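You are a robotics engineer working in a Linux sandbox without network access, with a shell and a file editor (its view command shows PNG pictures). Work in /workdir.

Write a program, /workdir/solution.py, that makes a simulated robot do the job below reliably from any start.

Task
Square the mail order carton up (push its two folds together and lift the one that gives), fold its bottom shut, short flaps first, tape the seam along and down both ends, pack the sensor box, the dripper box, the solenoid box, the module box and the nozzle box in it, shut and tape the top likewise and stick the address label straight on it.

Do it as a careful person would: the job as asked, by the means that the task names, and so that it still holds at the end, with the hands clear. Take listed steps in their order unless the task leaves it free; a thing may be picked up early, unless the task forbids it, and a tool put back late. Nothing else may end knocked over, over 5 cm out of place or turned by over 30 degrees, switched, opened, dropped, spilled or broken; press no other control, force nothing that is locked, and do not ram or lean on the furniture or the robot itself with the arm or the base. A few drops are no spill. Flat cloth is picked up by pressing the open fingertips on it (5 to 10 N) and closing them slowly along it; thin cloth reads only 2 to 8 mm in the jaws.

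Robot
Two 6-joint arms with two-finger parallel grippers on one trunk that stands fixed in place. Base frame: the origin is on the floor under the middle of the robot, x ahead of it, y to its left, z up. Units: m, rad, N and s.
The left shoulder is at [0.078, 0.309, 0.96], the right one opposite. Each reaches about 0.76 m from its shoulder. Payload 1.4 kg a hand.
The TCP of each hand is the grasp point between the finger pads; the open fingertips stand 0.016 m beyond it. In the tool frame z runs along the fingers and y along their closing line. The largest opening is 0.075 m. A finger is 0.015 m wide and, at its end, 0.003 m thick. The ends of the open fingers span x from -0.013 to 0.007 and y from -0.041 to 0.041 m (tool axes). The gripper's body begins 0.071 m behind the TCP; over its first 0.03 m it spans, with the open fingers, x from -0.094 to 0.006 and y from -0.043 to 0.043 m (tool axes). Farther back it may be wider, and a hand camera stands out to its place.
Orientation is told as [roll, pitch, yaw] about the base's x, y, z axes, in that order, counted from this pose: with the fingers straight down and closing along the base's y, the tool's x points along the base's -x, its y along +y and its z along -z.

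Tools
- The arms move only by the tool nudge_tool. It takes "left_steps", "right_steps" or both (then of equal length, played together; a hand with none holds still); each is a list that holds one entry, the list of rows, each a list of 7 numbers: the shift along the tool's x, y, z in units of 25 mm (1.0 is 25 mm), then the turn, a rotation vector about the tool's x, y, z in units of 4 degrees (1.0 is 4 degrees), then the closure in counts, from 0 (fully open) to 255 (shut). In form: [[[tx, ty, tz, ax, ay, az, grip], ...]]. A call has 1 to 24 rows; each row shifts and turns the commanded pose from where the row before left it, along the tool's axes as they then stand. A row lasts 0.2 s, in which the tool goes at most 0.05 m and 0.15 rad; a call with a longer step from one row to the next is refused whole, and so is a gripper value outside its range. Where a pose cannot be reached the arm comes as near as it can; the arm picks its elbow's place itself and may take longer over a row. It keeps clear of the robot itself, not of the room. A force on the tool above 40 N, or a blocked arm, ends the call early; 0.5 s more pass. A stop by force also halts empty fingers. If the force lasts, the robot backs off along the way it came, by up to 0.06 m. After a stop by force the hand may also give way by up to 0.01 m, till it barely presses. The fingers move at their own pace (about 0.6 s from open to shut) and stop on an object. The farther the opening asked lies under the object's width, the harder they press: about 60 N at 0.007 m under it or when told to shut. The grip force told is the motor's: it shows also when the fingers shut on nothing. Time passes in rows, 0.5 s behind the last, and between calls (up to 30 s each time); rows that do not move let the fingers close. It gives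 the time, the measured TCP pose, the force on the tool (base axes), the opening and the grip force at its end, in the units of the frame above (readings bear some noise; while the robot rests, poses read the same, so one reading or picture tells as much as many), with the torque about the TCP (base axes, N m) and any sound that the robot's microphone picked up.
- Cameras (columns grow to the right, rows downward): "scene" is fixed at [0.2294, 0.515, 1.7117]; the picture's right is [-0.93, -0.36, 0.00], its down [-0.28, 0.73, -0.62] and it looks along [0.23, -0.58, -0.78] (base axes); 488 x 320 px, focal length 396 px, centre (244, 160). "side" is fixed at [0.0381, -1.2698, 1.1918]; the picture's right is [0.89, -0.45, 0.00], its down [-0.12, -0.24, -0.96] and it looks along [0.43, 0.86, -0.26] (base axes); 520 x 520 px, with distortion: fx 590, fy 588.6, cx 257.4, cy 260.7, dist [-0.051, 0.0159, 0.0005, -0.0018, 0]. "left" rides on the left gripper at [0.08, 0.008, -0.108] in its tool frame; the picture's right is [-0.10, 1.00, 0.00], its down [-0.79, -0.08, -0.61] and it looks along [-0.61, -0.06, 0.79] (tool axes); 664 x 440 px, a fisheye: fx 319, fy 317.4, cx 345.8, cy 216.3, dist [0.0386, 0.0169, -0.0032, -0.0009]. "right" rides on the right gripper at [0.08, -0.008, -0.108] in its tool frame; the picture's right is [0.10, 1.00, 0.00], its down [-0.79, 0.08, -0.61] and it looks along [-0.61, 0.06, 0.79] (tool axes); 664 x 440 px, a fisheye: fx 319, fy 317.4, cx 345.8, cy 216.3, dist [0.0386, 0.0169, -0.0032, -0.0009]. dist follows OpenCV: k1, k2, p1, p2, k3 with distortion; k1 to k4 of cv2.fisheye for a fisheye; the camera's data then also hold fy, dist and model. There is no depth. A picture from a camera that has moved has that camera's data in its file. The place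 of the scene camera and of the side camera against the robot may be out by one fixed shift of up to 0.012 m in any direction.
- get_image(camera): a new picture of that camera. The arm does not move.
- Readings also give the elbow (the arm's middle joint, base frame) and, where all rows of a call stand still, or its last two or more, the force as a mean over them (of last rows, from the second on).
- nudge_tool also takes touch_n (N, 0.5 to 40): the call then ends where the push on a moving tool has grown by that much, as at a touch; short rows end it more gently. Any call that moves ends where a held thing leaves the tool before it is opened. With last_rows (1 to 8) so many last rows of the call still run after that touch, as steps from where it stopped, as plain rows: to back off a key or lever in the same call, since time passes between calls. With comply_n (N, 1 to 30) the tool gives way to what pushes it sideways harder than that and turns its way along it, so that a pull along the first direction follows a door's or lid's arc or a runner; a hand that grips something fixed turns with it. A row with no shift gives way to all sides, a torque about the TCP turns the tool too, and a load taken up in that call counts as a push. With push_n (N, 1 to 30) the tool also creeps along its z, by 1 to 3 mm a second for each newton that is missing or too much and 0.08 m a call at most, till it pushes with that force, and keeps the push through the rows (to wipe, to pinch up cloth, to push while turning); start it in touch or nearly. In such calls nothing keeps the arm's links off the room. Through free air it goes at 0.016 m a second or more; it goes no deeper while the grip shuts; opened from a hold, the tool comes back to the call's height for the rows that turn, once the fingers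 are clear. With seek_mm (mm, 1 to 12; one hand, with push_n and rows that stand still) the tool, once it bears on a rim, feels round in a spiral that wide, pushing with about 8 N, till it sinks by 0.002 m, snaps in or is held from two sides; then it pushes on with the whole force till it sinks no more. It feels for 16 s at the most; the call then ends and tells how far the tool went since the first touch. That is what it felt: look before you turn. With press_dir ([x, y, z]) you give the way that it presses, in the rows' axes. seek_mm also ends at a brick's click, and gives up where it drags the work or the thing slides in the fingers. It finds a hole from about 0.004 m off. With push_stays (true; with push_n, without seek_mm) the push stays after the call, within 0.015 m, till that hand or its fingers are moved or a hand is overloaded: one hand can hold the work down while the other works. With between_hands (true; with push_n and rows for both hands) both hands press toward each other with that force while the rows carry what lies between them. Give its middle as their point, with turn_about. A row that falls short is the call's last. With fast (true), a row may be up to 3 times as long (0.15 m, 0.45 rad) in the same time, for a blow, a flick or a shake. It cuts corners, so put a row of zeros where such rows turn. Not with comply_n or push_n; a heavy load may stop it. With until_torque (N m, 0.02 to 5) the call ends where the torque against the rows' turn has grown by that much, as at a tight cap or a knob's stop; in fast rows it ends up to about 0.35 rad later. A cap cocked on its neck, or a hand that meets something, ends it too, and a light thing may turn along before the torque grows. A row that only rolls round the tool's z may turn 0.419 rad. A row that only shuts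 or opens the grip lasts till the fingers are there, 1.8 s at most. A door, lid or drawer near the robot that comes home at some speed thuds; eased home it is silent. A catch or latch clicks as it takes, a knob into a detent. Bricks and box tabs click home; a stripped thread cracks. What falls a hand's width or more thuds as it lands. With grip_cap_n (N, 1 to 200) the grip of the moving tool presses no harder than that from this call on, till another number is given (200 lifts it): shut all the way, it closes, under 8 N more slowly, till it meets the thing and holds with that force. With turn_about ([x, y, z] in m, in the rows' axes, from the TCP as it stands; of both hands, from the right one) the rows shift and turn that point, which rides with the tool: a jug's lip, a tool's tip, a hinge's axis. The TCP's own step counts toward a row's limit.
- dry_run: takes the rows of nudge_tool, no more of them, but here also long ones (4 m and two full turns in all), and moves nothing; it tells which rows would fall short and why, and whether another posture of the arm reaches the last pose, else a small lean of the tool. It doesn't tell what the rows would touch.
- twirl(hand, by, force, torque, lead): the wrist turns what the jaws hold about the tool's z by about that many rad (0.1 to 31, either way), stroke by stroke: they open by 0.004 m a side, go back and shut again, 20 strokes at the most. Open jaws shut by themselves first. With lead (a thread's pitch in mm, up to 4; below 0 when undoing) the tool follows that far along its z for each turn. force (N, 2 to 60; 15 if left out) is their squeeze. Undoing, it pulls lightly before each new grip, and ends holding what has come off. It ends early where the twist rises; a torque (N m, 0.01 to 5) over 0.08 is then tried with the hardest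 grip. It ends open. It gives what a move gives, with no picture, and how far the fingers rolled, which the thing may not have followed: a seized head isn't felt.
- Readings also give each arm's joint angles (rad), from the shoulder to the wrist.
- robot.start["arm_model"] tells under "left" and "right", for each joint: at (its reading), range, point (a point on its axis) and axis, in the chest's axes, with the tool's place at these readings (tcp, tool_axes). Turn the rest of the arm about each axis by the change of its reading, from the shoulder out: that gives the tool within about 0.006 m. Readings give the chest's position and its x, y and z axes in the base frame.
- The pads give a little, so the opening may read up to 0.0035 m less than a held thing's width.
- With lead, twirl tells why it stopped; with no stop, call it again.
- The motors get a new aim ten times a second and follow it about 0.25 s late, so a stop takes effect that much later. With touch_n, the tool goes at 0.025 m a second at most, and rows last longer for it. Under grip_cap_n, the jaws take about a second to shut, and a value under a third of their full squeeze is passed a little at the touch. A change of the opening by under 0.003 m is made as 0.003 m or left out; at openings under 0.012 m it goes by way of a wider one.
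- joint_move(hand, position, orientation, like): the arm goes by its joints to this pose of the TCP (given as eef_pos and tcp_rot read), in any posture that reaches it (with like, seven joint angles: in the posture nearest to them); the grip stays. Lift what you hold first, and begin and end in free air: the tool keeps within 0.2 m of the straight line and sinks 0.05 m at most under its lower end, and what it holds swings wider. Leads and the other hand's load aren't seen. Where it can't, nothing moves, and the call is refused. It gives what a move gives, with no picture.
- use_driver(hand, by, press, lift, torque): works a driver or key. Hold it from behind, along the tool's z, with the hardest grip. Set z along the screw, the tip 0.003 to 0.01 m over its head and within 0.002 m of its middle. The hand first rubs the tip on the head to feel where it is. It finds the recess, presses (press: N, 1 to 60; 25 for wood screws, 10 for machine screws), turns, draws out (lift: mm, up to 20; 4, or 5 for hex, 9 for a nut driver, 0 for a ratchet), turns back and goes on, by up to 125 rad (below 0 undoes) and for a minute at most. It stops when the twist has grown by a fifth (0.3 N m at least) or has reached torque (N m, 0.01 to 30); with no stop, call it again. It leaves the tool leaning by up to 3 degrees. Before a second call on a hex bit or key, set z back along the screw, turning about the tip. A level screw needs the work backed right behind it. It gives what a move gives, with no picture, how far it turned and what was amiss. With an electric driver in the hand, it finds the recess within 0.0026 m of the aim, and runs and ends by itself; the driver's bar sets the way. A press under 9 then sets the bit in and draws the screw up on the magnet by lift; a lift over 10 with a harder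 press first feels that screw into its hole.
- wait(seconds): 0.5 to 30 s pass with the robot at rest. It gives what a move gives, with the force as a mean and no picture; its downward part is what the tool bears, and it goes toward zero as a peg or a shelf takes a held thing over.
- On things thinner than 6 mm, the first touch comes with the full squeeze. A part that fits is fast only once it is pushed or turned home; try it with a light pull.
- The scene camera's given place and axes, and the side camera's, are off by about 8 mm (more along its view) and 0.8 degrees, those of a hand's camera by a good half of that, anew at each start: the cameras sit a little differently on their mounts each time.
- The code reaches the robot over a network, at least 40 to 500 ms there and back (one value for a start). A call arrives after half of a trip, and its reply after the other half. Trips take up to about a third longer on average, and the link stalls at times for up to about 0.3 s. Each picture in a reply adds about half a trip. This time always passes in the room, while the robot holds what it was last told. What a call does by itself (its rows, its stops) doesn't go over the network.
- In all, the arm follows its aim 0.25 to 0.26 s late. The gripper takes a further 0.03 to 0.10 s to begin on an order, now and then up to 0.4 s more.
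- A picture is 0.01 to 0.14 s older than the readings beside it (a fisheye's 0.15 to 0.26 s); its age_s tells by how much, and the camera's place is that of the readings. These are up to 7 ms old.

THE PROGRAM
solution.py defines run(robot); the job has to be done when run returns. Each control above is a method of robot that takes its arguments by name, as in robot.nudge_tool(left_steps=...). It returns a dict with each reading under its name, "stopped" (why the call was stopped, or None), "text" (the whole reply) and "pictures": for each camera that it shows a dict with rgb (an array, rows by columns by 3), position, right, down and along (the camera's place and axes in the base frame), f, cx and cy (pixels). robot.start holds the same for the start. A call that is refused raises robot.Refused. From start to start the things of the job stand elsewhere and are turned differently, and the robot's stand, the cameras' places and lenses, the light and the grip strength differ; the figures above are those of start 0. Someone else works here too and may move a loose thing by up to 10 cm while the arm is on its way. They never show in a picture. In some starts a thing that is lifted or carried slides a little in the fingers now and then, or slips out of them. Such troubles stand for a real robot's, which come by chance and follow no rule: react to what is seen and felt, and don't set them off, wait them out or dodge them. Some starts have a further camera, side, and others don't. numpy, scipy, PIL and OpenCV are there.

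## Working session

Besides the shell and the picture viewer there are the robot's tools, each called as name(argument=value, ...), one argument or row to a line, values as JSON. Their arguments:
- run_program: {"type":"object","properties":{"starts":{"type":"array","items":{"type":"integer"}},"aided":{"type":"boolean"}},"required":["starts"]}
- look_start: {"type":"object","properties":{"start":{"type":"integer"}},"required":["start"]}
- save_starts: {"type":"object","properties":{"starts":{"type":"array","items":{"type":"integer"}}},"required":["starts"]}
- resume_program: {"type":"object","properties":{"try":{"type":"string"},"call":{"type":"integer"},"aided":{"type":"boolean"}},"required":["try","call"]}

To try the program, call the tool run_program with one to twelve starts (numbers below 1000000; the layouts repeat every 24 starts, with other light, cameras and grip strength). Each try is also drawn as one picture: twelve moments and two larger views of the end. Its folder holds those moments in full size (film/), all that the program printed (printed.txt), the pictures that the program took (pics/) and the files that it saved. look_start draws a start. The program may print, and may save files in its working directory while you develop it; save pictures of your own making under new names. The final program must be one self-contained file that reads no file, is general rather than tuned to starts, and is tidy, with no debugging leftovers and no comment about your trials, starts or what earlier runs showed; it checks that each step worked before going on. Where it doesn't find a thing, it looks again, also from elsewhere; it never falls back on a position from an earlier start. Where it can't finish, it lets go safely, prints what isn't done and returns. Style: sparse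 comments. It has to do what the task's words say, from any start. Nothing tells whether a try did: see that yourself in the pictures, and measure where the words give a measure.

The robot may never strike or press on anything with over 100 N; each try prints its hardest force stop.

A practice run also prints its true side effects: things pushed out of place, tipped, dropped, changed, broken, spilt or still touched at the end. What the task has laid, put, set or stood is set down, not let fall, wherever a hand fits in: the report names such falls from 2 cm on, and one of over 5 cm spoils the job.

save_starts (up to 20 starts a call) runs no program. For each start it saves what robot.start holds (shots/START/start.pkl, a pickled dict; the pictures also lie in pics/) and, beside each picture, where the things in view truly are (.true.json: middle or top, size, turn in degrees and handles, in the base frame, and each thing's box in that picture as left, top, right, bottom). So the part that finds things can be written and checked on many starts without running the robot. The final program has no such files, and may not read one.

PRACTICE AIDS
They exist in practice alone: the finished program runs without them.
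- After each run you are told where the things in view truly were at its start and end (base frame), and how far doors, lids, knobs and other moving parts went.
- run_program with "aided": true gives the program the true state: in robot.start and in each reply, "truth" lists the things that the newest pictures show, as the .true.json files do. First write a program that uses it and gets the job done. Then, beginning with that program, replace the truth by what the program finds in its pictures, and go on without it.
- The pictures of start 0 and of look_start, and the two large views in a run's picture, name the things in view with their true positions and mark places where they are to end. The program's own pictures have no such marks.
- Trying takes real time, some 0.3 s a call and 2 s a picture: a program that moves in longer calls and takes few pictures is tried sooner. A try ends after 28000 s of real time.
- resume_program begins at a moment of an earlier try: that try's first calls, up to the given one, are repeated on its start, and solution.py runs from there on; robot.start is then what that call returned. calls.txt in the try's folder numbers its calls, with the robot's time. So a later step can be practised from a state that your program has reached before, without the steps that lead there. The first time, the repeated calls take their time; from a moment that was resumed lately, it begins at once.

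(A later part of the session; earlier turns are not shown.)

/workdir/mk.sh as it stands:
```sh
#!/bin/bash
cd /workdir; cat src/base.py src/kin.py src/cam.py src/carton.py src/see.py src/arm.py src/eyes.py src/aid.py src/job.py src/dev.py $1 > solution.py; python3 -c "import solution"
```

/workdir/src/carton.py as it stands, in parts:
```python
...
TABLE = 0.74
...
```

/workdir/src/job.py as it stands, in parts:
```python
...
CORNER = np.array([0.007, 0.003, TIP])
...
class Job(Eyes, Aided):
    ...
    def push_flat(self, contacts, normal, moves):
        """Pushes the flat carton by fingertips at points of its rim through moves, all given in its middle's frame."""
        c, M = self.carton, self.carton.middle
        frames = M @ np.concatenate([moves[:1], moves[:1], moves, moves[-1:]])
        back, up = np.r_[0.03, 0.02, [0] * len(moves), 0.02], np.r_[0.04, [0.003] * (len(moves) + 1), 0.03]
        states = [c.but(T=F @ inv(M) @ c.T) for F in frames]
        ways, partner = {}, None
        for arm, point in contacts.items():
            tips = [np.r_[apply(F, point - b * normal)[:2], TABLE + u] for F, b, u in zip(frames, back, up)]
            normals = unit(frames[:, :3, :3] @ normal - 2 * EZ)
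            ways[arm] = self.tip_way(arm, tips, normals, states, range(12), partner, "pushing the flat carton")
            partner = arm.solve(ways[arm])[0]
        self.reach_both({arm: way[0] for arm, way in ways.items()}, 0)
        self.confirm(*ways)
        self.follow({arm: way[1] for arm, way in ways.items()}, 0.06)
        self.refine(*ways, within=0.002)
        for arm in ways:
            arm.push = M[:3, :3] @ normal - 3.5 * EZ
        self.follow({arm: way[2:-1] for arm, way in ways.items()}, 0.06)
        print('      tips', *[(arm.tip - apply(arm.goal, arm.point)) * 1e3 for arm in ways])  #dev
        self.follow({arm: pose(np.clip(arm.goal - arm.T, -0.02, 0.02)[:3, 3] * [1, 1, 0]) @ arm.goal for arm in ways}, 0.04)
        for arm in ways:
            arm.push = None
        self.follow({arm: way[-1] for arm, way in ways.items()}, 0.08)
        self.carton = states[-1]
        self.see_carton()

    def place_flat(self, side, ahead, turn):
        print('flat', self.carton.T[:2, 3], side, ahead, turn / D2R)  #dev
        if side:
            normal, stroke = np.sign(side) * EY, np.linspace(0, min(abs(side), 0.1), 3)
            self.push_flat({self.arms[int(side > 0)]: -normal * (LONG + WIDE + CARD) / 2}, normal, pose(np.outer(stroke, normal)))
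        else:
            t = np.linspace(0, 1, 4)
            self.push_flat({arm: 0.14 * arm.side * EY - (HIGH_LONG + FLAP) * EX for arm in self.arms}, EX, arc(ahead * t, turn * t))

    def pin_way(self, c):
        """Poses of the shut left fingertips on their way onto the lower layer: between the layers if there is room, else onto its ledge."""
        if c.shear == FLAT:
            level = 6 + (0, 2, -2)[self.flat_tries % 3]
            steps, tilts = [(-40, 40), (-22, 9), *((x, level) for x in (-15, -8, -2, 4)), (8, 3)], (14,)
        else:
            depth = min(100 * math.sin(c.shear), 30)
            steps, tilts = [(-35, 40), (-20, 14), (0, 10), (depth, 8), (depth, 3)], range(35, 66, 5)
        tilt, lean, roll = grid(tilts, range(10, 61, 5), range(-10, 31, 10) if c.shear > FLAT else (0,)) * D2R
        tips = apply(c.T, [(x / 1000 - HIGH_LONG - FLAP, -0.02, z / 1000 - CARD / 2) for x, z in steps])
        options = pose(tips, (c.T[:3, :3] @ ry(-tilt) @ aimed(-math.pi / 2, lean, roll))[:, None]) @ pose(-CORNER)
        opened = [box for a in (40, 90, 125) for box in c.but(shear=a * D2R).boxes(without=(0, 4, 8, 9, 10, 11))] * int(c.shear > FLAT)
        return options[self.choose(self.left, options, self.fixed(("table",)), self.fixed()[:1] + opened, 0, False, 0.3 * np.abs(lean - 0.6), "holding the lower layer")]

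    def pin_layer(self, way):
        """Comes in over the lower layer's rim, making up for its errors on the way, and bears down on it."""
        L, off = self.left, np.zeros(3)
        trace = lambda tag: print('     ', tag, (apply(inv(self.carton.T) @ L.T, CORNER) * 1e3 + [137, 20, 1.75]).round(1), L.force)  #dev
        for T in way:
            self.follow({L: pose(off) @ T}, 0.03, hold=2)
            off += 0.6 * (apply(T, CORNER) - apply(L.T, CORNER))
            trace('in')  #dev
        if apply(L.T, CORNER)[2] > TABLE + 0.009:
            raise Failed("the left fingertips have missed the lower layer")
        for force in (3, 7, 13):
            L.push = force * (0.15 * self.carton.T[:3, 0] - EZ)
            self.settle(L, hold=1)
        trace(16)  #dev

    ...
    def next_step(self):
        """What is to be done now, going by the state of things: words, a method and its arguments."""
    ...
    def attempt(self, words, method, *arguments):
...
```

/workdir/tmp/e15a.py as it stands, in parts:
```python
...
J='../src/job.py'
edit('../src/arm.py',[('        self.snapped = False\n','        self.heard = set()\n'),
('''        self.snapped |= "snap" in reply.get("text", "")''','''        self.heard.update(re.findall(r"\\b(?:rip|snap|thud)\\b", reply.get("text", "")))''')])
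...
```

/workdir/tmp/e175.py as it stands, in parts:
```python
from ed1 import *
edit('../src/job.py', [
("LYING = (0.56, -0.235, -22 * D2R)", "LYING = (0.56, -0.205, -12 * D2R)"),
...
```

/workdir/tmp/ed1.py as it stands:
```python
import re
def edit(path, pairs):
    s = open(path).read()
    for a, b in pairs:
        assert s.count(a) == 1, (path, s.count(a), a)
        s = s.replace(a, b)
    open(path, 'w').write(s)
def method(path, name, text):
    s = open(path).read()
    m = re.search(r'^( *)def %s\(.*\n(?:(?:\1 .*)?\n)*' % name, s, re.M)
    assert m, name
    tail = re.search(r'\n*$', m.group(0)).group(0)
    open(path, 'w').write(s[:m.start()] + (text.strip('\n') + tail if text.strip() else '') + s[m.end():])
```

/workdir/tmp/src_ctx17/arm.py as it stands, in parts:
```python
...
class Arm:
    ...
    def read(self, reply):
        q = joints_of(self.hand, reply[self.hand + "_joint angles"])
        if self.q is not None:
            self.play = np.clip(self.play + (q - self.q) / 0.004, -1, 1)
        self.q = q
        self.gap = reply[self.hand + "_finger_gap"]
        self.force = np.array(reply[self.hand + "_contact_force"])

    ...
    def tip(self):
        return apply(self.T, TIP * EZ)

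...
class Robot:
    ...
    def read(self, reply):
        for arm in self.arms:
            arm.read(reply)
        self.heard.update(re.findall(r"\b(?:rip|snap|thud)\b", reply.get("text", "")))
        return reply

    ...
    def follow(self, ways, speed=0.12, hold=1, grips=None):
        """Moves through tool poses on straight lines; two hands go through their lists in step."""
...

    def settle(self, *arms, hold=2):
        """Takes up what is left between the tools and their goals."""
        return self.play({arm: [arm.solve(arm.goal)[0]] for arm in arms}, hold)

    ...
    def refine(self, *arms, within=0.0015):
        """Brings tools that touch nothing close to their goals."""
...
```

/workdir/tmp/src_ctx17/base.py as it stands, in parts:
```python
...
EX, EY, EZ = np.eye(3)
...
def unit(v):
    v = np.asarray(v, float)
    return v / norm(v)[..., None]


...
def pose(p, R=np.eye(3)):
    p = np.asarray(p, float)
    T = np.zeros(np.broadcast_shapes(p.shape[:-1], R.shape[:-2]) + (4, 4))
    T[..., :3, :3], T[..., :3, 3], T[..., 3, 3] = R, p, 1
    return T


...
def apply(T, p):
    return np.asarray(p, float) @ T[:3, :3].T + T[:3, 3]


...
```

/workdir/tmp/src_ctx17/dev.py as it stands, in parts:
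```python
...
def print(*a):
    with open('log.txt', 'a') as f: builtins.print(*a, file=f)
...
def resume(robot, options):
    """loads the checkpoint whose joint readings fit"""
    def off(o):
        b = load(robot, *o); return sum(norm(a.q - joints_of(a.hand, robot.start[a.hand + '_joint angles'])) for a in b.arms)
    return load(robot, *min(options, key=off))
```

```bash
cd /workdir && for s in 1 16; do echo "S$s"; awk '/push the flat|square the carton/{f=1} /stand the carton/{exit} f' runs/085_start$s/log.txt | grep -v "confirm\|TEXT" | sed 's/fl \[.*| share/s/; s/ err.*//; s/  */ /g' | cut -c1-130 | head -44; done; grep "seek.*gun\|glance gun" runs/085_start16/log.txt | head
```

```text
S1
[154 247s] == push the flat carton into reach
flat [ 0.477 -0.203] -0.04 0.04 -20.0
 tips [ 2.363 27.522 -2.599]
 [170] see lies 0.485 -0.324 yaw 6 sh 2 s 0.93
 plan 0.546 -0.246 -14.0 room [0.005]
[170 270s] == push the flat carton into reach
flat [ 0.477 -0.24 ] 0.0 0.04 -20.0
 tips [-12.109 -5.558 -1.235] [ 0.085 -9.744 -2.024]
 [186] see lies 0.532 -0.321 yaw -14 sh 2 s 0.96
 plan 0.552 -0.239 -14.0 room [-0.002]
[186 293s] == square the carton up
ramp [40. 10. 0.]
 in [-13.7 -3.3 10.4] [-6.3 7.2 1.7]
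 in [-6.1 -1.1 8.8] [-6. 7.9 2.5]
 in [-1.7 0.4 7. ] [-7.3 7.6 2. ]
 in [ 4. -0.3 6.4] [-6.2 7.5 2. ]
 in [ 5.9 -3. 3.8] [-7.6 7.1 1.7]
 16 [ 3.5 -3.2 0. ] [-6.1 4.4 14.5]
 lift 2 [-2. 1. -1.] [-0. 1. -1.] [ 2.3 -8.5 0. ] [ 2.2 -3.5 11.7]
 lift 11 [-2. 0. -0.] [-1. 0. -1.] [-0.7 -5.1 -3.8] [ 3. -3.3 11.3]
 lift 20 [-8. 19. 6.] [-4. 2. -2.] [-1. -0.7 -3.3] [ 1.3 -1.6 12.3]
 lift 29 [-7. 17. 7.] [-5. 2. -2.] [ 5.5 -4.7 -1. ] [ 1.6 -2.7 11.7]
 lift 38 [-6. 16. 8.] [-5. 2. -2.] [ 4.4 -4.9 -1.5] [ 1.4 -1.7 12.7]
 [215] see lies 0.542 -0.296 yaw -17 sh 2 s 0.99
 plan 0.555 -0.254 -16.0 room [0.011]
[215 341s] == push the flat carton into reach
flat [ 0.566 -0.215] -0.04 0.0 0.0
 tips [10.941 24.759 -2.102]
 [230] see lies 0.530 -0.336 yaw -16 sh 2 s 0.98
 plan 0.552 -0.255 -16.0 room [0.011]
[230 358s] == square the carton up
ramp [40. 10. 0.]
 in [-14.5 -0.2 8.1] [-6.7 6.4 2.8]
 in [-8.7 -0.3 8.7] [-6.7 7.5 2.4]
 in [-1.8 0.6 7.5] [-6.9 7.7 3.2]
 in [3.3 0.6 7. ] [-7.8 7. 1.6]
 in [ 5.9 -1.8 3.8] [-8.4 7.6 3.1]
 16 [4.1 0.8 1.1] [ 2.2 -5. 12.1]
 lift 2 [-3. 1. -1.] [-1. -2. 0.] [ 2.3 -8.8 -1. ] [-1.7 2.8 10.6]
 lift 11 [-3. 1. -3.] [-1. -2. -0.] [-1. -4.2 -5.2] [ 2.4 -1.6 10.8]
 lift 20 [-5. 19. 10.] [-5. -3. -1.] [ 3.3 -5.5 -1.8] [ 2.6 -2.1 11.1]
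 lift 29 [-7. 19. 9.] [-6. -2. -3.] [ 3.6 -4.7 -1.9] [ 2.8 -3. 10.4]
 lift 38 [-5. 17. 11.] [-6. -3. -2.] [ 4.4 -5.3 -1.3] [ 2.6 -2.7 10. ]
 [260] see lies 0.541 -0.308 yaw -19 sh 2 s 0.99
S16
[148 226s] == push the flat carton into reach
flat [ 0.477 -0.045] -0.08 0.1 -20.0
 tips [ 4.021 9.101 -2.87 ]
 [162] see lies 0.476 -0.202 yaw 0 sh 2 s 0.97
 plan 0.608 -0.134 -16.0 room [0.044]
[162 249s] == push the flat carton into reach
flat [ 0.476 -0.116] 0.0 0.11 -16.0
 tips [-36.663 -9.955 -3.855] [-75.568 -26.049 -5.893]
 [179] see lies 0.584 -0.229 yaw -25 sh 2 s 0.92
 plan 0.621 -0.151 -25.0 room [0.019]
[179 277s] == square the carton up
ramp [40. 10. 0.]
 in [-14.1 -0.8 7.4] [-9.8 3.7 1.6]
 in [-8.1 -0. 7.4] [-9.3 3.6 1.8]
 in [-2.5 -0.1 7.4] [-10.3 5.3 1.8]
 in [3.6 0.3 6.6] [-10.6 4.3 1. ]
 in [ 6.4 -0.9 2. ] [-11.7 4.7 2. ]
 16 [ 5.6 -1.7 1.4] [-5.8 2.4 17. ]
 lift 2 [-2. -1. -1.] [ 0. -0. -0.] [ 0.2 -5.9 -1. ] [ 4.3 -1.2 13. ]
 lift 11 [-1. -2. -5.] [-0. -1. 0.] [-2.4 -3.7 -4.3] [ 3.4 -2.2 12.6]
 lift 20 [-3. 10. 1.] [-3. 1. -2.] [ 0.5 -0.3 -4.4] [ 3.4 -0.4 12.9]
 lift 29 [-3. 10. 1.] [-4. -0. -2.] [ 0.3 -0.8 -3.2] [ 3.9 0.3 12.5]
 lift 38 [-3. 11. 3.] [-4. 1. -1.] [ 0.5 -1.2 -2.9] [ 2.4 -1.6 11.4]
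 [209] see lies 0.602 -0.198 yaw -26 sh 2 s 0.91
 plan 0.613 -0.177 -27.0 room [0.024]
[209 324s] == push the flat carton into reach
flat [ 0.64 -0.123] -0.06 0.0 0.0
 tips [15.498 26.619 0.583]
 [225] see lies 0.574 -0.254 yaw -25 sh 2 s 0.98
 plan 0.609 -0.178 -25.0 room [0.029]
[225 348s] == square the carton up
ramp [40. 10. 0.]
 in [-19.8 -1.3 5.6] [-9.6 4.4 1.1]
 in [-8.5 0.9 7.1] [-10.2 5.5 1.5]
 in [-1.8 -0.6 8.1] [-9.8 5.5 1.6]
 in [ 3.7 -1.5 8.5] [-10.3 5.9 1.9]
 in [ 6.3 -1.5 2.9] [-12.3 6.2 1.9]
 16 [ 5.9 -2.1 2.6] [-5.3 3.6 15.8]
 lift 2 [-6. 1. -1.] [-1. -0. -1.] [ 1.4 -6.5 1. ] [ 4.1 -3.1 11.6]
 lift 11 [-6. 0. -4.] [-2. -2. -1.] [-2.7 -3.1 -5.2] [ 3.2 -2. 12.2]
 lift 20 [-3. 10. 3.] [-4. -2. -2.] [ 1.1 -1. -3.9] [ 4.1 -1.6 11.6]
 lift 29 [-4. 11. 4.] [-4. -1. -3.] [-1.1 -0.9 -2.8] [ 4.6 -1.6 11.8]
 lift 38 [-3. 11. 5.] [-5. -2. -3.] [-1.3 -1. -4.3] [ 1.2 -0.4 12.2]
 [257] see lies 0.590 -0.240 yaw -27 sh 2 s 0.92
  [74] seek gun [ 0.51  -0.466  0.769] | share 0.71 err 1 mm 1 deg
  [83] glance gun [ 0.51  -0.466  0.769] | share 0.73 err 9 mm 2 deg moved 1
  [98] seek gun [ 0.415 -0.706  0.769] | share 0.80 err 4 mm 1 deg
  [358] glance gun [ 0.415 -0.706  0.769] | share 0.87 err 3 mm 0 deg moved 4
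  [370] seek gun [ 0.509 -0.474  0.777] | share 0.32 err 21 mm 2 deg BAD
  [373] seek gun [ 0.509 -0.474  0.777] | share 0.65 err 10 mm 0 deg BAD
```

```bash
cd /workdir && cat > tmp/p1.py <<'EOF'
import sys,re
for s in sys.argv[2:]:
    L=open('/workdir/runs/%s_start%s/log.txt'%(sys.argv[1],s)).read()
    for blk in L.split('== ')[1:]:
        if blk.startswith('square') and 'lift 2 ' in blk:
            f=lambda l:[' '.join('%.0f'%float(v) for v in m.split()) for m in re.findall(r'\[([-\d. ]+)\]',l)]
            ls=blk.split('\n'); ins=[l for l in ls if l.strip().startswith(('in [','16 ['))]; lf=[l for l in ls if 'lift ' in l and '[' in l]
            see=re.findall(r'see lies \S+ \S+ yaw \S+ sh (\d+)',blk)
            print(s,'pin',' / '.join(f(l)[0] for l in ins[-3:]),'| R',' / '.join(f(l)[0] for l in lf),'| L',' / '.join(f(l)[1] for l in lf[1:]),'=>',*see)
EOF
python3 tmp/p1.py 085 1 3 7 10 11 12 13 14 15 16 17
```

```text
1 pin 4 -0 6 / 6 -3 4 / 4 -3 0 | R -2 1 -1 / -2 0 -0 / -8 19 6 / -7 17 7 / -6 16 8 | L -1 0 -1 / -4 2 -2 / -5 2 -2 / -5 2 -2 => 2
1 pin 3 1 7 / 6 -2 4 / 4 1 1 | R -3 1 -1 / -3 1 -3 / -5 19 10 / -7 19 9 / -5 17 11 | L -1 -2 -0 / -5 -3 -1 / -6 -2 -3 / -6 -3 -2 => 2
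1 pin 3 -0 4 / 7 -1 4 / 5 -2 1 | R -3 2 -1 / -3 1 -1 / -1 -1 -5 / -0 -1 -4 / -7 14 7 | L -1 -2 0 / -1 -1 0 / -2 -1 -0 / -4 0 -2 => 2
3 pin 3 -1 6 / 6 -2 4 / 3 -4 3 | R -4 -0 -1 / -2 1 -3 / -1 1 -2 / 1 1 3 / -0 4 5 | L 1 1 1 / -0 3 -0 / 0 3 0 / -2 1 -1 => 12
7 pin 3 -2 8 / 7 -1 4 / 7 -1 2 | R -3 -0 -0 / -0 -1 1 / -5 15 7 / -7 12 8 / -7 11 8 | L -0 0 -0 / -2 3 -2 / -3 2 -2 / -3 2 -2 => 2
7 pin 3 -2 10 / 5 -3 4 / 4 -2 2 | R -4 0 -1 / -4 -0 -0 / -2 -1 -4 / 1 -2 -3 / -1 4 7 | L -0 -0 0 / 1 2 -0 / 1 1 0 / 1 2 1 => 13
10 pin 5 -2 8 / 6 -1 3 / 5 -1 3 | R -5 0 -1 / -1 1 4 / -7 22 11 / -6 20 13 / -7 20 13 | L -1 -1 -1 / -3 -2 -3 / -3 -2 -2 / -4 -2 -3 => 2
10 pin 4 -2 10 / 6 -1 4 / 4 -0 1 | R -3 -1 -1 / -2 -1 5 / -2 -1 1 / -2 1 6 / -2 4 7 | L -0 -2 2 / 0 -3 3 / -0 -2 2 / -1 -3 2 => 13
11 pin 3 0 6 / 6 -1 4 / 7 -2 4 | R -6 -1 -1 / -5 -0 -2 / -5 0 1 / -4 4 4 / -4 7 2 | L 1 -1 1 / 1 -1 1 / 1 -1 2 / 1 -0 1 => 13
12 pin 3 -1 6 / 6 -1 4 / 6 -2 4 | R -1 -0 -2 / 1 -1 1 / 2 -2 -2 / 3 -1 0 / 2 2 2 | L -0 -1 0 / -0 -1 0 / 0 -1 1 / 1 -0 1 => 12
13 pin 4 0 6 / 7 -0 2 / 7 -3 1 | R 2 -0 0 / 1 -0 1 / 0 -2 -4 / 2 -2 -2 / 0 3 6 | L -1 -2 2 / -1 -1 1 / -2 -1 2 / -2 -0 2 => 13
14 pin 3 -0 6 / 6 -1 4 / 7 -3 4 | R -1 2 -0 / 0 2 2 / 1 -0 -1 / 1 -0 1 / -0 2 3 | L 0 1 0 / 1 1 2 / 1 1 2 / 0 0 1 => 12
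15 pin 3 -1 7 / 8 -2 6 / 8 -2 7 | R -2 2 -0 / -3 1 -0 / -3 0 -1 / -2 2 0 / -2 3 2 | L 0 -5 -2 / 0 -2 -3 / 1 -2 -3 / 1 -2 -4 => 12
16 pin 4 0 7 / 6 -1 2 / 6 -2 1 | R -2 -1 -1 / -1 -2 -5 / -3 10 1 / -3 10 1 / -3 11 3 | L -0 -1 0 / -3 1 -2 / -4 -0 -2 / -4 1 -1 => 2
16 pin 4 -2 8 / 6 -2 3 / 6 -2 3 | R -6 1 -1 / -6 0 -4 / -3 10 3 / -4 11 4 / -3 11 5 | L -2 -2 -1 / -4 -2 -2 / -4 -1 -3 / -5 -2 -3 => 2
16 pin 4 0 5 / 8 -1 3 / 7 0 1 | R -5 0 -1 / -6 14 5 / -5 14 6 / -5 15 7 / -4 15 7 | L -2 0 -2 / -2 -0 -2 / -2 -0 -2 / -2 -0 -1 => 2
17 pin 4 -2 5 / 7 -1 5 / 6 -2 2 | R -5 1 -1 / -5 1 -3 / -3 -0 -4 / -2 0 -3 / -2 1 0 | L -1 0 1 / -1 1 2 / -1 2 0 / -1 2 1 => 12
```

```bash
cd /workdir/tmp && cat > e176.py <<'EOF'
from ed1 import *
edit('../src/job.py', [
("""        self.follow({arm: way[1] for arm, way in ways.items()}, 0.06)
        self.refine(*ways, within=0.002)
        for arm in ways:
            arm.push = M[:3, :3] @ normal - 3.5 * EZ
        self.follow({arm: way[2:-1] for arm, way in ways.items()}, 0.06)
        print('      tips', *[(arm.tip - apply(arm.goal, arm.point)) * 1e3 for arm in ways])  #dev
        self.follow({arm: pose(np.clip(arm.goal - arm.T, -0.02, 0.02)[:3, 3] * [1, 1, 0]) @ arm.goal for arm in ways}, 0.04)
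        for arm in ways:
            arm.push = None
""", """        self.follow({arm: way[1] for arm, way in ways.items()}, 0.06)
        self.creep({arm: way[2:-1] for arm, way in ways.items()}, 0.05)
"""),
("""        frames = M @ np.concatenate([moves[:1], moves[:1], moves, moves[-1:]])
        back, up = np.r_[0.03, 0.02, [0] * len(moves), 0.02], np.r_[0.04, [0.003] * (len(moves) + 1), 0.03]
""", """        frames = M @ moves[[0] * 4 + [*range(1, len(moves)), -1]]
        back, up = np.r_[0.035, 0.028, 0.016, 0.005, [0] * (len(moves) - 1), 0.02], np.r_[0.04, 0.005, [0.0035] * (len(moves) + 1), 0.03]
"""),
("np.linspace(0, min(abs(side), 0.1), 3)", "np.arange(0, min(abs(side), 0.1) + 0.01, 0.02)"),
("t = np.linspace(0, 1, 4)\n            self.push_flat", "t = np.linspace(0, 1, 2 + int((ahead + 0.14 * abs(turn)) / 0.04))\n            self.push_flat"),
('''        """Comes in over the lower layer's rim, making up for its errors on the way, and bears down on it."""
        L, off = self.left, np.zeros(3)
''', '''        """Comes in over the lower layer's rim and bears down on it."""
        L = self.left
'''),
("""        for T in way:
            self.follow({L: pose(off) @ T}, 0.03, hold=2)
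            off += 0.6 * (apply(T, CORNER) - apply(L.T, CORNER))
            trace('in')  #dev
        if apply(L.T, CORNER)[2] > TABLE + 0.009:""", """        self.creep({L: way}, 0.03)
        trace('in')  #dev
        if L.tip[2] > TABLE + 0.009:"""),
("force * (0.15 * self.carton", "force * (0.33 * self.carton"),
])
edit('../src/arm.py', [("    def settle(self, *arms, hold=2):", '''    def creep(self, ways, speed):
        """Goes through tool poses one by one, and makes up at each for what the fingertips were off by at the last."""
        offs = {arm: np.zeros(3) for arm in ways}
        for poses in zip(*ways.values()):
            self.follow({arm: pose(offs[arm]) @ T for arm, T in zip(ways, poses)}, speed, hold=2)
            print('      creep', *[((arm.tip - apply(T, arm.point)) * 1e3).round().astype(int) for arm, T in zip(ways, poses)])  #dev
            for arm, T in zip(ways, poses):
                offs[arm] = np.clip(offs[arm] + 0.6 * (apply(T, arm.point) - arm.tip), -0.015, 0.015)

    def settle(self, *arms, hold=2):''')])
EOF
python3 e176.py; cd ..; grep -n "def tip" -A3 src/arm.py | head -12; cat > exp36.py <<'EOF'

def run(robot):
    b = resume(robot, [(85, 1, '186'), (85, 1, '154'), (85, 16, '179'), (85, 16, '162'), (85, 15, CK15), (85, 13, CK13), (85, 7, CK7)])
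    for _ in range(8):
        step = b.next_step()
        if step[0].startswith(('slide', 'bend')): break
        b.attempt(*step)
EOF
for s in 15 13 7; do CK=$(grep "push the flat" runs/085_start$s/log.txt | head -1 | sed 's/^\[\([0-9]*\).*/\1/'); echo $s $CK; sed -i "s/CK$s/'$CK'/" exp36.py; done; ./mk.sh exp36.py
```

```text
92:    def tip(self):
93-        return apply(self.T, TIP * EZ)
94-
95-    @property
15 142
13 133
7 128
```

resume_program(
  try="085_start1",
  call=186,
  aided=true,
)

```text
start 1: the program ran to its end; ended at 431 s after 77 calls; force stops 0; side effects: none; picture: runs/086_start1/film.png
truly, at the start (base frame, m): mail order carton middle [0.48, -0.203, 0.742], turned -85.0 degrees; sensor box middle [0.508, 0.08, 0.76], turned 154.0 degrees; mail order carton inside top [0.435, -0.207, 0.828], turned -85.0 degrees; dripper box middle [0.369, 0.018, 0.757], turned 35.0 degrees; solenoid box middle [0.466, -0.02, 0.76], turned -9.0 degrees; module box middle [0.463, 0.249, 0.756], turned 141.0 degrees; nozzle box middle [0.623, 0.074, 0.755], turned 87.0 degrees; address label middle [0.678, -0.041, 0.815], turned -84.0 degrees; mail order carton left bottom flap middle [0.387, -0.175, 0.749], turned to 0.0 degrees (shut 90.0, open 0.0); mail order carton front bottom flap middle [0.386, -0.211, 0.742], turned to 0.0 degrees (shut 90.0, open 0.0); mail order carton back bottom flap middle [0.4, -0.38, 0.752], turned to 0.0 degrees (shut 90.0, open 0.0); mail order carton left wall middle [0.477, -0.168, 0.749], turned to 2.0 degrees (shut 90.0, open 0.0); mail order carton right bottom flap middle [0.406, -0.415, 0.745], turned to -0.0 degrees (shut 90.0, open 0.0); mail order carton back wall middle [0.493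, -0.373, 0.752], turned to 178.0 degrees (shut 90.0, open 0.0); mail order carton right wall middle [0.496, -0.408, 0.745], turned to 2.0 degrees (shut 90.0, open 0.0); mail order carton left top flap middle [0.567, -0.161, 0.749], turned to 0.0 degrees (shut 90.0, open 0.0)
truly, at the end (base frame, m): mail order carton middle [0.376, -0.144, 0.876], turned -62.0 degrees; sensor box middle [0.345, 0.322, 0.76], turned -175.0 degrees; mail order carton inside top [0.453, -0.103, 0.921], turned -62.0 degrees; dripper box middle [0.602, 0.349, 0.757], turned -175.0 degrees; solenoid box middle [0.596, 0.254, 0.76], turned -6.0 degrees; module box middle [0.463, 0.249, 0.756], turned 141.0 degrees; nozzle box middle [0.481, 0.347, 0.755], turned 157.0 degrees; address label middle [0.678, -0.041, 0.815], turned -84.0 degrees; mail order carton left bottom flap middle [0.399, -0.001, 0.966], turned to 0.7 degrees (shut 90.0, open 0.0); mail order carton front bottom flap middle [0.376, -0.144, 0.97], turned to -0.0 degrees (shut 90.0, open 0.0); mail order carton left wall middle [0.399, -0.001, 0.876], turned to 85.9 degrees (shut 90.0, open 0.0); mail order carton right bottom flap middle [0.512, -0.216, 0.966], turned to 1.3 degrees (shut 90.0, open 0.0); mail order carton back bottom flap middle [0.536, -0.073, 0.97], turned to -0.7 degrees (shut 90.0, open 0.0); mail order carton back wall middle [0.535, -0.074, 0.876], turned to 94.1 degrees (shut 90.0, open 0.0); mail order carton right wall middle [0.512, -0.217, 0.876], turned to 85.9 degrees (shut 90.0, open 0.0); mail order carton left top flap middle [0.399, -0.001, 0.787], turned to 0.7 degrees (shut 90.0, open 0.0)
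truly, parts that move: mail order carton left bottom flap turns from 90 (shut) to 0 (open) degrees: 0 at the start, 0 to 2.7 on the way, 0.7 at the end; mail order carton front bottom flap turns from 90 (shut) to 0 (open) degrees: 0 at the start, -1.3 to 0.5 on the way, -0 at the end; mail order carton back bottom flap turns from 90 (shut) to 0 (open) degrees: 0 at the start, -2.4 to 1.2 on the way, -0.7 at the end; mail order carton left wall turns from 90 (shut) to 0 (open) degrees: 2 at the start, 2 to 135 on the way, 85.9 at the end; mail order carton right bottom flap turns from 90 (shut) to 0 (open) degrees: -0 at the start, -0.1 to 4.2 on the way, 1.3 at the end; mail order carton back wall turns from 90 (shut) to 0 (open) degrees: 178 at the start, 45 to 178 on the way, 94.1 at the end; mail order carton right wall turns from 90 (shut) to 0 (open) degrees: 2 at the start, 2 to 135 on the way, 85.9 at the end; mail order carton left top flap turns from 90 (shut) to 0 (open) degrees: 0 at the start, 0 to 0.7 on the way, 0.7 at the end
```

```bash
cd /workdir && cat > op.sh <<'EOF'
awk '/push the flat|square the carton/{f=1} /slide the carton to|== bend/{exit} f' runs/$1_start$2/log.txt | grep "^flat\|see \|^Couldn\|^stopped\|carry${3:+\|$3}" | sed 's/fl \[.*| share/s/; s/ err.*deg//; s/ sh [-0-9]* \[.*\]//; s/^ *\[[0-9]*\] see//; s/  */ /g' | cut -c1-80 | tr '\n' '|'; echo
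EOF
chmod +x op.sh; ./op.sh 086 1; python3 tmp/p1.py 086 1
```

```text
 lies 0.541 -0.322 yaw -15 sh 13 s 0.98| lies 0.571 -0.255 yaw -21 sh 92 s 0.87| carry left 0.7 0| up0 0.452 -0.109 yaw -62 sh 86 s 0.83|
1 pin 12 2 3 / 11 1 1 | R -1 0 -1 / -1 0 -1 / 0 -1 -5 / 1 -1 -4 / 1 5 5 | L 0 -1 0 / -1 3 -1 / -0 1 -0 / -0 2 -1 => 13
```

```bash
cd /workdir && grep -n "\.tip\b\|\.point *=\|\.point, .*=" src/arm.py src/eyes.py src/job.py | grep -v "#dev" | cut -c1-170; sed -i 's/        return apply(self.T, TIP \* EZ)/        return apply(self.T, self.point)/' src/arm.py; sed -i 's/(-15, -8, -2, 4)), (8, 3)\]/(-15, -8, -2, 4)), (9, 3)]/' src/job.py; ./mk.sh exp36.py
```

```text
src/arm.py:60:        self.point = TIP * EZ
src/arm.py:259:                offs[arm] = np.clip(offs[arm] + 0.6 * (apply(T, arm.point) - arm.tip), -0.015, 0.015)
src/eyes.py:143:        arms = sorted((arm for arm in arms or self.arms if not arm.holds), key=lambda arm: norm(arm.tip - target))
src/job.py:141:        if L.tip[2] > TABLE + 0.009:
src/job.py:168:        L.point, R.point = CORNER, CORNER - 0.0405 * flat * EY
src/job.py:178:            held, bearing = L.tip, L.goal
src/job.py:188:                if norm(L.tip - held) > 0.025 or R.miss > 0.045 or (k == 0 and flat and (R.T - R.goal)[:3, 3] @ inward > 0.01):
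src/job.py:198:            L.point = R.point = TIP * EZ
src/job.py:649:        R.point, self.drift = apply(inv(self.grasp), ROLLER), 0.0
src/job.py:695:        R.push, R.point = None, TIP * EZ
src/job.py:999:        arm.push, arm.point, arm.goal = None, TIP * EZ, arm.T
```

resume_program(
  try="085_start16",
  call=162,
  aided=true,
)

```text
start 16: the program ran to its end; ended at 419 s after 97 calls; force stops 0; side effects: none; picture: runs/087_start16/film.png
truly, at the start (base frame, m): mail order carton middle [0.48, -0.045, 0.742], turned -90.0 degrees; sensor box middle [0.536, 0.272, 0.76], turned -72.0 degrees; mail order carton inside top [0.435, -0.045, 0.828], turned -90.0 degrees; dripper box middle [0.669, 0.073, 0.757], turned -47.0 degrees; solenoid box middle [0.408, 0.206, 0.76], turned -150.0 degrees; module box middle [0.475, 0.117, 0.756], turned 7.0 degrees; nozzle box middle [0.451, 0.353, 0.755], turned 1.0 degrees; address label middle [0.655, 0.195, 0.815], turned -90.0 degrees; mail order carton front bottom flap middle [0.386, -0.045, 0.742], turned to 0.0 degrees (shut 90.0, open 0.0); mail order carton back bottom flap middle [0.386, -0.215, 0.752], turned to 0.0 degrees (shut 90.0, open 0.0); mail order carton left bottom flap middle [0.39, -0.01, 0.749], turned to 0.0 degrees (shut 90.0, open 0.0); mail order carton right bottom flap middle [0.39, -0.25, 0.745], turned to -0.0 degrees (shut 90.0, open 0.0); mail order carton back wall middle [0.48, -0.215, 0.752], turned to 178.0 degrees (shut 90.0, open 0.0); mail order carton left wall middle [0.48, -0.01, 0.749], turned to 2.0 degrees (shut 90.0, open 0.0); mail order carton right wall middle [0.48, -0.25, 0.745], turned to 2.0 degrees (shut 90.0, open 0.0);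 mail order carton front top flap middle [0.574, -0.045, 0.742], turned to 0.0 degrees (shut 90.0, open 0.0)
truly, at the end (base frame, m): mail order carton middle [0.375, -0.148, 0.876], turned -62.0 degrees; sensor box middle [0.536, 0.272, 0.76], turned -72.0 degrees; mail order carton inside top [0.452, -0.108, 0.921], turned -62.0 degrees; dripper box middle [0.347, 0.397, 0.757], turned 48.0 degrees; solenoid box middle [0.424, 0.498, 0.76], turned -122.0 degrees; module box middle [0.551, 0.502, 0.756], turned -6.0 degrees; nozzle box middle [0.451, 0.353, 0.755], turned 1.0 degrees; address label middle [0.655, 0.195, 0.815], turned -90.0 degrees; mail order carton left bottom flap middle [0.397, -0.004, 0.966], turned to 0.7 degrees (shut 90.0, open 0.0); mail order carton front bottom flap middle [0.375, -0.148, 0.97], turned to 0.0 degrees (shut 90.0, open 0.0); mail order carton left wall middle [0.397, -0.004, 0.876], turned to 87.0 degrees (shut 90.0, open 0.0); mail order carton back bottom flap middle [0.532, -0.074, 0.97], turned to -0.1 degrees (shut 90.0, open 0.0); mail order carton right bottom flap middle [0.511, -0.218, 0.966], turned to 1.4 degrees (shut 90.0, open 0.0); mail order carton back wall middle [0.532, -0.074, 0.876], turned to 93.0 degrees (shut 90.0, open 0.0); mail order carton right wall middle [0.511, -0.219, 0.876], turned to 87.0 degrees (shut 90.0, open 0.0); mail order carton left top flap middle [0.397, -0.004, 0.787], turned to 0.0 degrees (shut 90.0, open 0.0)
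truly, parts that move: mail order carton front bottom flap turns from 90 (shut) to 0 (open) degrees: 0 at the start, -0.1 to 0.2 on the way, 0 at the end; mail order carton back bottom flap turns from 90 (shut) to 0 (open) degrees: 0 at the start, -2.5 to 0.4 on the way, -0.1 at the end; mail order carton left bottom flap turns from 90 (shut) to 0 (open) degrees: 0 at the start, 0 to 1.8 on the way, 0.7 at the end; mail order carton right bottom flap turns from 90 (shut) to 0 (open) degrees: -0 at the start, -0.1 to 2.9 on the way, 1.4 at the end; mail order carton back wall turns from 90 (shut) to 0 (open) degrees: 178 at the start, 45 to 178 on the way, 93 at the end; mail order carton left wall turns from 90 (shut) to 0 (open) degrees: 2 at the start, 2 to 92.4 on the way, 87 at the end; mail order carton right wall turns from 90 (shut) to 0 (open) degrees: 2 at the start, 2 to 135 on the way, 87 at the end; mail order carton front top flap turns from 90 (shut) to 0 (open) degrees: 0 at the start, 0 to 0 on the way, 0 at the end
```

```bash
cd /workdir && ./op.sh 087 16 creep; python3 tmp/p1.py 087 16; awk '/make room/{f=1} f' runs/085_start4/log.txt | cut -c1-170 | head -24
```

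```text
flat [ 0.476 -0.116] 0.0 0.11 -16.0| creep [1 0 1] [-15 5 -4]| creep [-1 -1 1] [-27 6 -5]| creep [-2 1 -1] [-48 -2 -5]| creep [1 2 2] [-66 -9 -5]| creep [ 2 -2 2] [-78 -12 -5]| creep [1 0 2] [4 0 8]| lies 0.593 -0.204 yaw -18 sh 2 s 0.89| creep [-1 -2 2]| creep [ 1 -2 3]| creep [0 0 1]| creep [0 0 0]| creep [-2 0 1]| lies 0.601 -0.202 yaw -17 sh 13 s 0.85| creep [-1 -2 2]| creep [0 0 1]| creep [ 1 -3 3]| lies 0.633 -0.119 yaw -18 sh 92 s 0.74| carry left 0.7 0| up0 0.451 -0.111 yaw -62 sh 87 s 0.87|
16 pin 8 -0 4 / 8 -2 2 | R -1 -1 -0 / 2 -1 -0 / 3 -1 -0 / 3 1 3 / 2 3 4 | L 2 0 0 / 2 1 0 / 2 1 0 / 3 0 1 => 13
[93 166s] == make room
restage nozzle left 1.0 [0. 0.]
  [98] glance nozzle [0.662 0.101 0.755] | share 0.51 err 6 mm 1 deg moved 3
took nozzle 0.059 [-3.3 -0.3  2.3]
   to [0.528 0.35 ]
  [104] carry  nozzle off [ 4. -0. -3.]
  [109] seek nozzle [0.528 0.346 0.755] | share 0.50 err 6 mm 0 deg
  [113] seek nozzle [0.528 0.346 0.755] | share 0.95 err 5 mm 2 deg
restage solenoid left 1.0 [0. 0.]
  [117] glance solenoid [0.428 0.1   0.76 ] | share 1.09 err 2 mm 0 deg moved 2
took solenoid 0.0444 [1.2 0.  2.5]
   to [0.403 0.35 ]
      [121] TEXT stopped in row 12 (left hand): the held thing left the tool; the commanded pose is now the measured one
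stopped: stopped in row 12 (left hand): the held thing left the tool; the commanded pose is now the measured one [] [('left', array([-0.07,  0.6 ,  0.09, -0.73,  0.02, -0
Couldn't make room: a move was stopped
[123 220s] == look things over
  [129] see lies 0.491 -0.319 yaw 18 sh 2 fl [0 0 0 0] [0 0 0 0] | share 0.96 err 2 mm 0.1 deg sh 0 [0 0 0 0]
  [135] seek solenoid [0.448 0.216 0.777] | share 0.22 err 22 mm 77 deg BAD
  [140] seek solenoid [0.448 0.216 0.777] | share 0.10 err 27 mm 85 deg BAD
  [143] seek solenoid [0.448 0.216 0.777] | share 0.26 err 27 mm 44 deg BAD
  [147] seek solenoid [0.448 0.216 0.777] | share 0.23 err 33 mm 78 deg BAD
  [152] seek solenoid [0.448 0.216 0.777] | share 0.28 err 17 mm 73 deg BAD
  [158] seek solenoid [0.448 0.216 0.777] | share 0.28 err 19 mm 70 deg BAD
  [163] seek solenoid [0.448 0.216 0.777] | share 0.04 err 25 mm 36 deg BAD
```

```bash
cd /workdir/tmp && cat > e177.py <<'EOF'
from ed1 import *
edit('../src/job.py', [
("normals = unit(frames[:, :3, :3] @ normal - 2 * EZ)", "normals = unit(-0.2 * frames[:, :3, :3] @ normal - EZ)"),
("np.r_[0.04, 0.005, [0.0035]", "np.r_[0.04, 0.008, [0.0035]"),
("""        self.creep({arm: way[2:-1]""", """        self.refine(*ways, within=0.003)
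        self.creep({arm: way[2:-1]"""),
])
EOF
python3 e177.py; cd ..; ./mk.sh exp36.py
```

```text
(no output)
```

resume_program(
  try="085_start7",
  call=128,
  aided=true,
)

```text
start 7: the program ran to its end; ended at 537 s after 139 calls; force stops 0; side effects: none; picture: runs/088_start7/film.png
truly, at the start (base frame, m): mail order carton middle [0.402, -0.117, 0.742], turned -75.0 degrees; sensor box middle [0.495, 0.292, 0.76], turned -174.0 degrees; mail order carton inside top [0.359, -0.129, 0.828], turned -75.0 degrees; dripper box middle [0.507, 0.105, 0.757], turned -145.0 degrees; solenoid box middle [0.408, 0.159, 0.76], turned -130.0 degrees; module box middle [0.315, 0.149, 0.756], turned 112.0 degrees; nozzle box middle [0.379, 0.294, 0.755], turned -18.0 degrees; address label middle [0.611, 0.147, 0.815], turned -79.0 degrees; mail order carton left bottom flap middle [0.306, -0.107, 0.749], turned to 0.0 degrees (shut 90.0, open 0.0); mail order carton left wall middle [0.393, -0.083, 0.749], turned to 2.0 degrees (shut 90.0, open 0.0); mail order carton front bottom flap middle [0.312, -0.142, 0.742], turned to 0.0 degrees (shut 90.0, open 0.0); mail order carton left top flap middle [0.48, -0.059, 0.749], turned to 0.0 degrees (shut 90.0, open 0.0); mail order carton front top flap middle [0.493, -0.092, 0.742], turned to 0.0 degrees (shut 90.0, open 0.0); mail order carton back bottom flap middle [0.357, -0.306, 0.752], turned to 0.0 degrees (shut 90.0, open 0.0); mail order carton back wall middle [0.447, -0.281, 0.752], turned to 178.0 degrees (shut 90.0, open 0.0); mail order carton right bottom flap middle [0.37, -0.338, 0.745], turned to -0.0 degrees (shut 90.0, open 0.0)
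truly, at the end (base frame, m): mail order carton middle [0.459, -0.198, 0.742], turned -113.0 degrees; sensor box middle [0.495, 0.292, 0.76], turned -174.0 degrees; mail order carton inside top [0.418, -0.18, 0.829], turned -113.0 degrees; dripper box middle [0.556, 0.443, 0.757], turned -135.0 degrees; solenoid box middle [0.434, 0.446, 0.76], turned 173.0 degrees; module box middle [0.315, 0.149, 0.756], turned 112.0 degrees; nozzle box middle [0.379, 0.294, 0.755], turned -18.0 degrees; address label middle [0.611, 0.147, 0.815], turned -79.0 degrees; mail order carton back bottom flap middle [0.376, -0.153, 0.915], turned to 0.6 degrees (shut 90.0, open 0.0); mail order carton back wall middle [0.462, -0.191, 0.915], turned to 87.3 degrees (shut 90.0, open 0.0); mail order carton back top flap middle [0.549, -0.228, 0.915], turned to 0.5 degrees (shut 90.0, open 0.0); mail order carton left bottom flap middle [0.426, -0.047, 0.829], turned to 0.5 degrees (shut 90.0, open 0.0); mail order carton left wall middle [0.509, -0.082, 0.829], turned to 92.7 degrees (shut 90.0, open 0.0); mail order carton right wall middle [0.413, -0.306, 0.829], turned to 92.7 degrees (shut 90.0, open 0.0); mail order carton right top flap middle [0.496, -0.341, 0.828], turned to 1.5 degrees (shut 90.0, open 0.0); mail order carton right bottom flap middle [0.33, -0.27, 0.828], turned to 1.3 degrees (shut 90.0, open 0.0)
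truly, parts that move: mail order carton left bottom flap turns from 90 (shut) to 0 (open) degrees: 0 at the start, 0 to 1.6 on the way, 0.5 at the end; mail order carton left wall turns from 90 (shut) to 0 (open) degrees: 2 at the start, 2 to 112.2 on the way, 92.7 at the end; mail order carton front bottom flap turns from 90 (shut) to 0 (open) degrees: 0 at the start, -0.2 to 0.9 on the way, 0.9 at the end; mail order carton left top flap turns from 90 (shut) to 0 (open) degrees: 0 at the start, 0 to 4.2 on the way, 1.3 at the end; mail order carton front top flap turns from 90 (shut) to 0 (open) degrees: 0 at the start, -0.3 to 0.9 on the way, -0 at the end; mail order carton back bottom flap turns from 90 (shut) to 0 (open) degrees: 0 at the start, -0.6 to 7.8 on the way, 0.6 at the end; mail order carton back wall turns from 90 (shut) to 0 (open) degrees: 178 at the start, 45 to 178 on the way, 87.3 at the end; mail order carton right bottom flap turns from 90 (shut) to 0 (open) degrees: -0 at the start, -0.1 to 2.4 on the way, 1.3 at the end
```

```bash
cd /workdir && ./op.sh 088 7 creep | sed 's/ creep//g'; python3 tmp/p1.py 088 7
```

```text
flat [ 0.402 -0.113] -0.08 0.08 -36.0| [ 3 -1 4]| [0 0 0]| [-1 3 -1]| [ 0 -1 1]| [ 0 3 -1]| [0 0 1]| lies 0.450 -0.276 yaw 16 sh 2 s 0.97|flat [ 0.426 -0.195] 0.0 0.08 -36.0| [ 1 -2 4] [-2 0 0]| [ 2 -5 4] [-1 -1 0]| [-6 -7 1] [1 2 1]| [ 0 -1 1] [-2 0 0]| [-1 1 1] [-1 3 0]| [-5 -3 1] [-1 -4 -1]| [2 5 0] [2 3 0]| lies 0.540 -0.270 yaw -17 sh 2 s 0.74| [-1 -4 5]| [ 1 -1 1]| [ 1 -1 1]| [-2 0 0]| [-2 1 -1]| lies 0.549 -0.272 yaw -18 sh 12 s 0.89| [ 1 -3 5]| [-2 -2 1]| [-1 -3 3]| lies 0.582 -0.188 yaw -19 sh 92 s 0.83| carry left 0.67 0|stopped: stopped in row 4 (left hand): the held thing left the tool; the command|Couldn't stand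 the carton up: a move was stopped|Couldn't look things over: the left arm finds no free way| lies 0.359 -0.142 yaw -8 sh 88 s 0.83| carry left -22.8 2| lies 0.462 -0.190 yaw -23 sh 93 s 0.81|
7 pin 7 -0 2 / 10 -0 1 | R -1 -0 -1 / 0 -1 2 / 0 -1 3 / 1 -0 4 / 0 2 4 | L 2 2 1 / 2 1 2 / 3 1 2 / 3 2 2 => 12
```

```bash
cd /workdir && awk '/stand the carton/{f=1} f' runs/088_start7/log.txt | cut -c1-200; ls runs/088_start7/film | head -20; grep -n "def go" -A34 src/arm.py; grep -n "def route" -A12 src/arm.py
```

```text
[228 428s] == stand the carton up
   carry left 0.67 0
  [233] confirm lies 0.582 -0.188 yaw -19 sh 92 fl [ 0  2 -1  1] [0 0 0 0] | share 0.74 err 1 mm 0.7 deg sh 1 [ 0 -2  1 -1]
      [236] TEXT stopped in row 4 (left hand): the held thing left the tool; the commanded pose is now the measured one
stopped: stopped in row 4 (left hand): the held thing left the tool; the commanded pose is now the measured one [] [('left', array([-0.66,  0.77,  0.34, -2.65,  0.79,  1.55]), array([ 1.3, -0.7, -0.3]
Couldn't stand the carton up: a move was stopped
[238 451s] == look things over
Couldn't look things over: the left arm finds no free way
[240 455s] == look things over
  [247] see lies 0.359 -0.142 yaw -8 sh 88 fl [0 1 0 0] [0 0 0 0] | share 0.83 err 0 mm 0.4 deg sh 1 [0 0 0 0]
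[248 478s] == stand the carton up
   carry left -22.8 2
   tight sliding the carton left 0.47 0.09
wall left 1.0 -29.999999999999996 65.0 0.008585438768348996
wall right 1.0 0.0 35.0 0.02267982019867393
  [255] confirm lies 0.359 -0.142 yaw -8 sh 88 fl [1 1 0 0] [0 0 0 0] | share 0.92 err 2 mm 0.0 deg sh -0 [0 0 0 0]
  [267] see lies 0.462 -0.190 yaw -23 sh 93 fl [0 1 1 0] [0 2 0 0] | share 0.81 err 1 mm 0.1 deg sh -0 [ 0 -1 -1  0]
00_0s.png
01_33s.png
02_70s.png
03_102s.png
04_135s.png
05_170s.png
06_243s.png
07_284s.png
08_336s.png
09_394s.png
10_494s.png
11_537s.png
393:    def go(self, arm, T, avoid, gap=None, hold=1):
394-        """Moves to a tool pose by the joints, round whatever is in the way, the slower the nearer."""
395-        if arm.astray:
396-            self.realign(arm)
397-        end = np.clip(arm.solve(T)[0], Q_LO + 0.02, Q_HI - 0.02)
398-        early = gap is not None and self.clearance(arm, arm.q, avoid, gap=gap) > 0.008
399-        corners = np.array([arm.q] + self.route(arm, end, avoid, gap if early else arm.gap))
400-        if early:
401-            arm.grip = closure(gap)
402-        path = np.vstack([*(np.linspace(a, b, 1 + int(norm(b - a) / 0.04), endpoint=False) for a, b in zip(corners, corners[1:])), end])
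403-        pace = np.clip(0.04 + 2.2 * self.clearance(arm, path[1:], avoid), 0.06, 0.14)
404-        rows = np.r_[0, np.cumsum(np.abs(np.diff(path, axis=0)).max(-1) / pace + 1e-6)]
405-        at = np.linspace(0, rows[-1], math.ceil(rows[-1]) + 1)[1:]
406-        arm.goal = T
407-        self.play({arm: np.array([np.interp(at, rows, joint) for joint in path.T]).T}, hold, None if gap is None else {arm: gap})
408-        if arm.astray:
409-            self.realign(arm)
410-            self.settle(arm)
350:    def route(self, arm, end, avoid, gap):
351-        """Joint waypoints to the end that keep clear of things, from two trees grown toward each other."""
352-        ends = np.array([arm.q, end])
353-        own = self.rooms(arm, ends, avoid, gap=gap)
354-        if own[1].min() < -0.008:
355-            raise Failed("the %s arm's place is taken" % arm.hand)
356-
357-        def advance(a, b):
358-            qs = a + (b - a) * np.linspace(0, 1, 3 + int(np.abs(b - a).max() / 0.05))[:, None]
359-            near = np.abs(qs[:, None] - ends).max(-1)[..., None]
360-            need = np.minimum(room, (np.minimum(own, room) - 0.003 + 0.05 * near).min(1))
361-            blocked = np.flatnonzero(np.any(self.rooms(arm, qs, avoid, gap=gap) < need, 1))
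362-            return (b, True) if not len(blocked) else (qs[max(0, blocked[0] - 2)], False)
```

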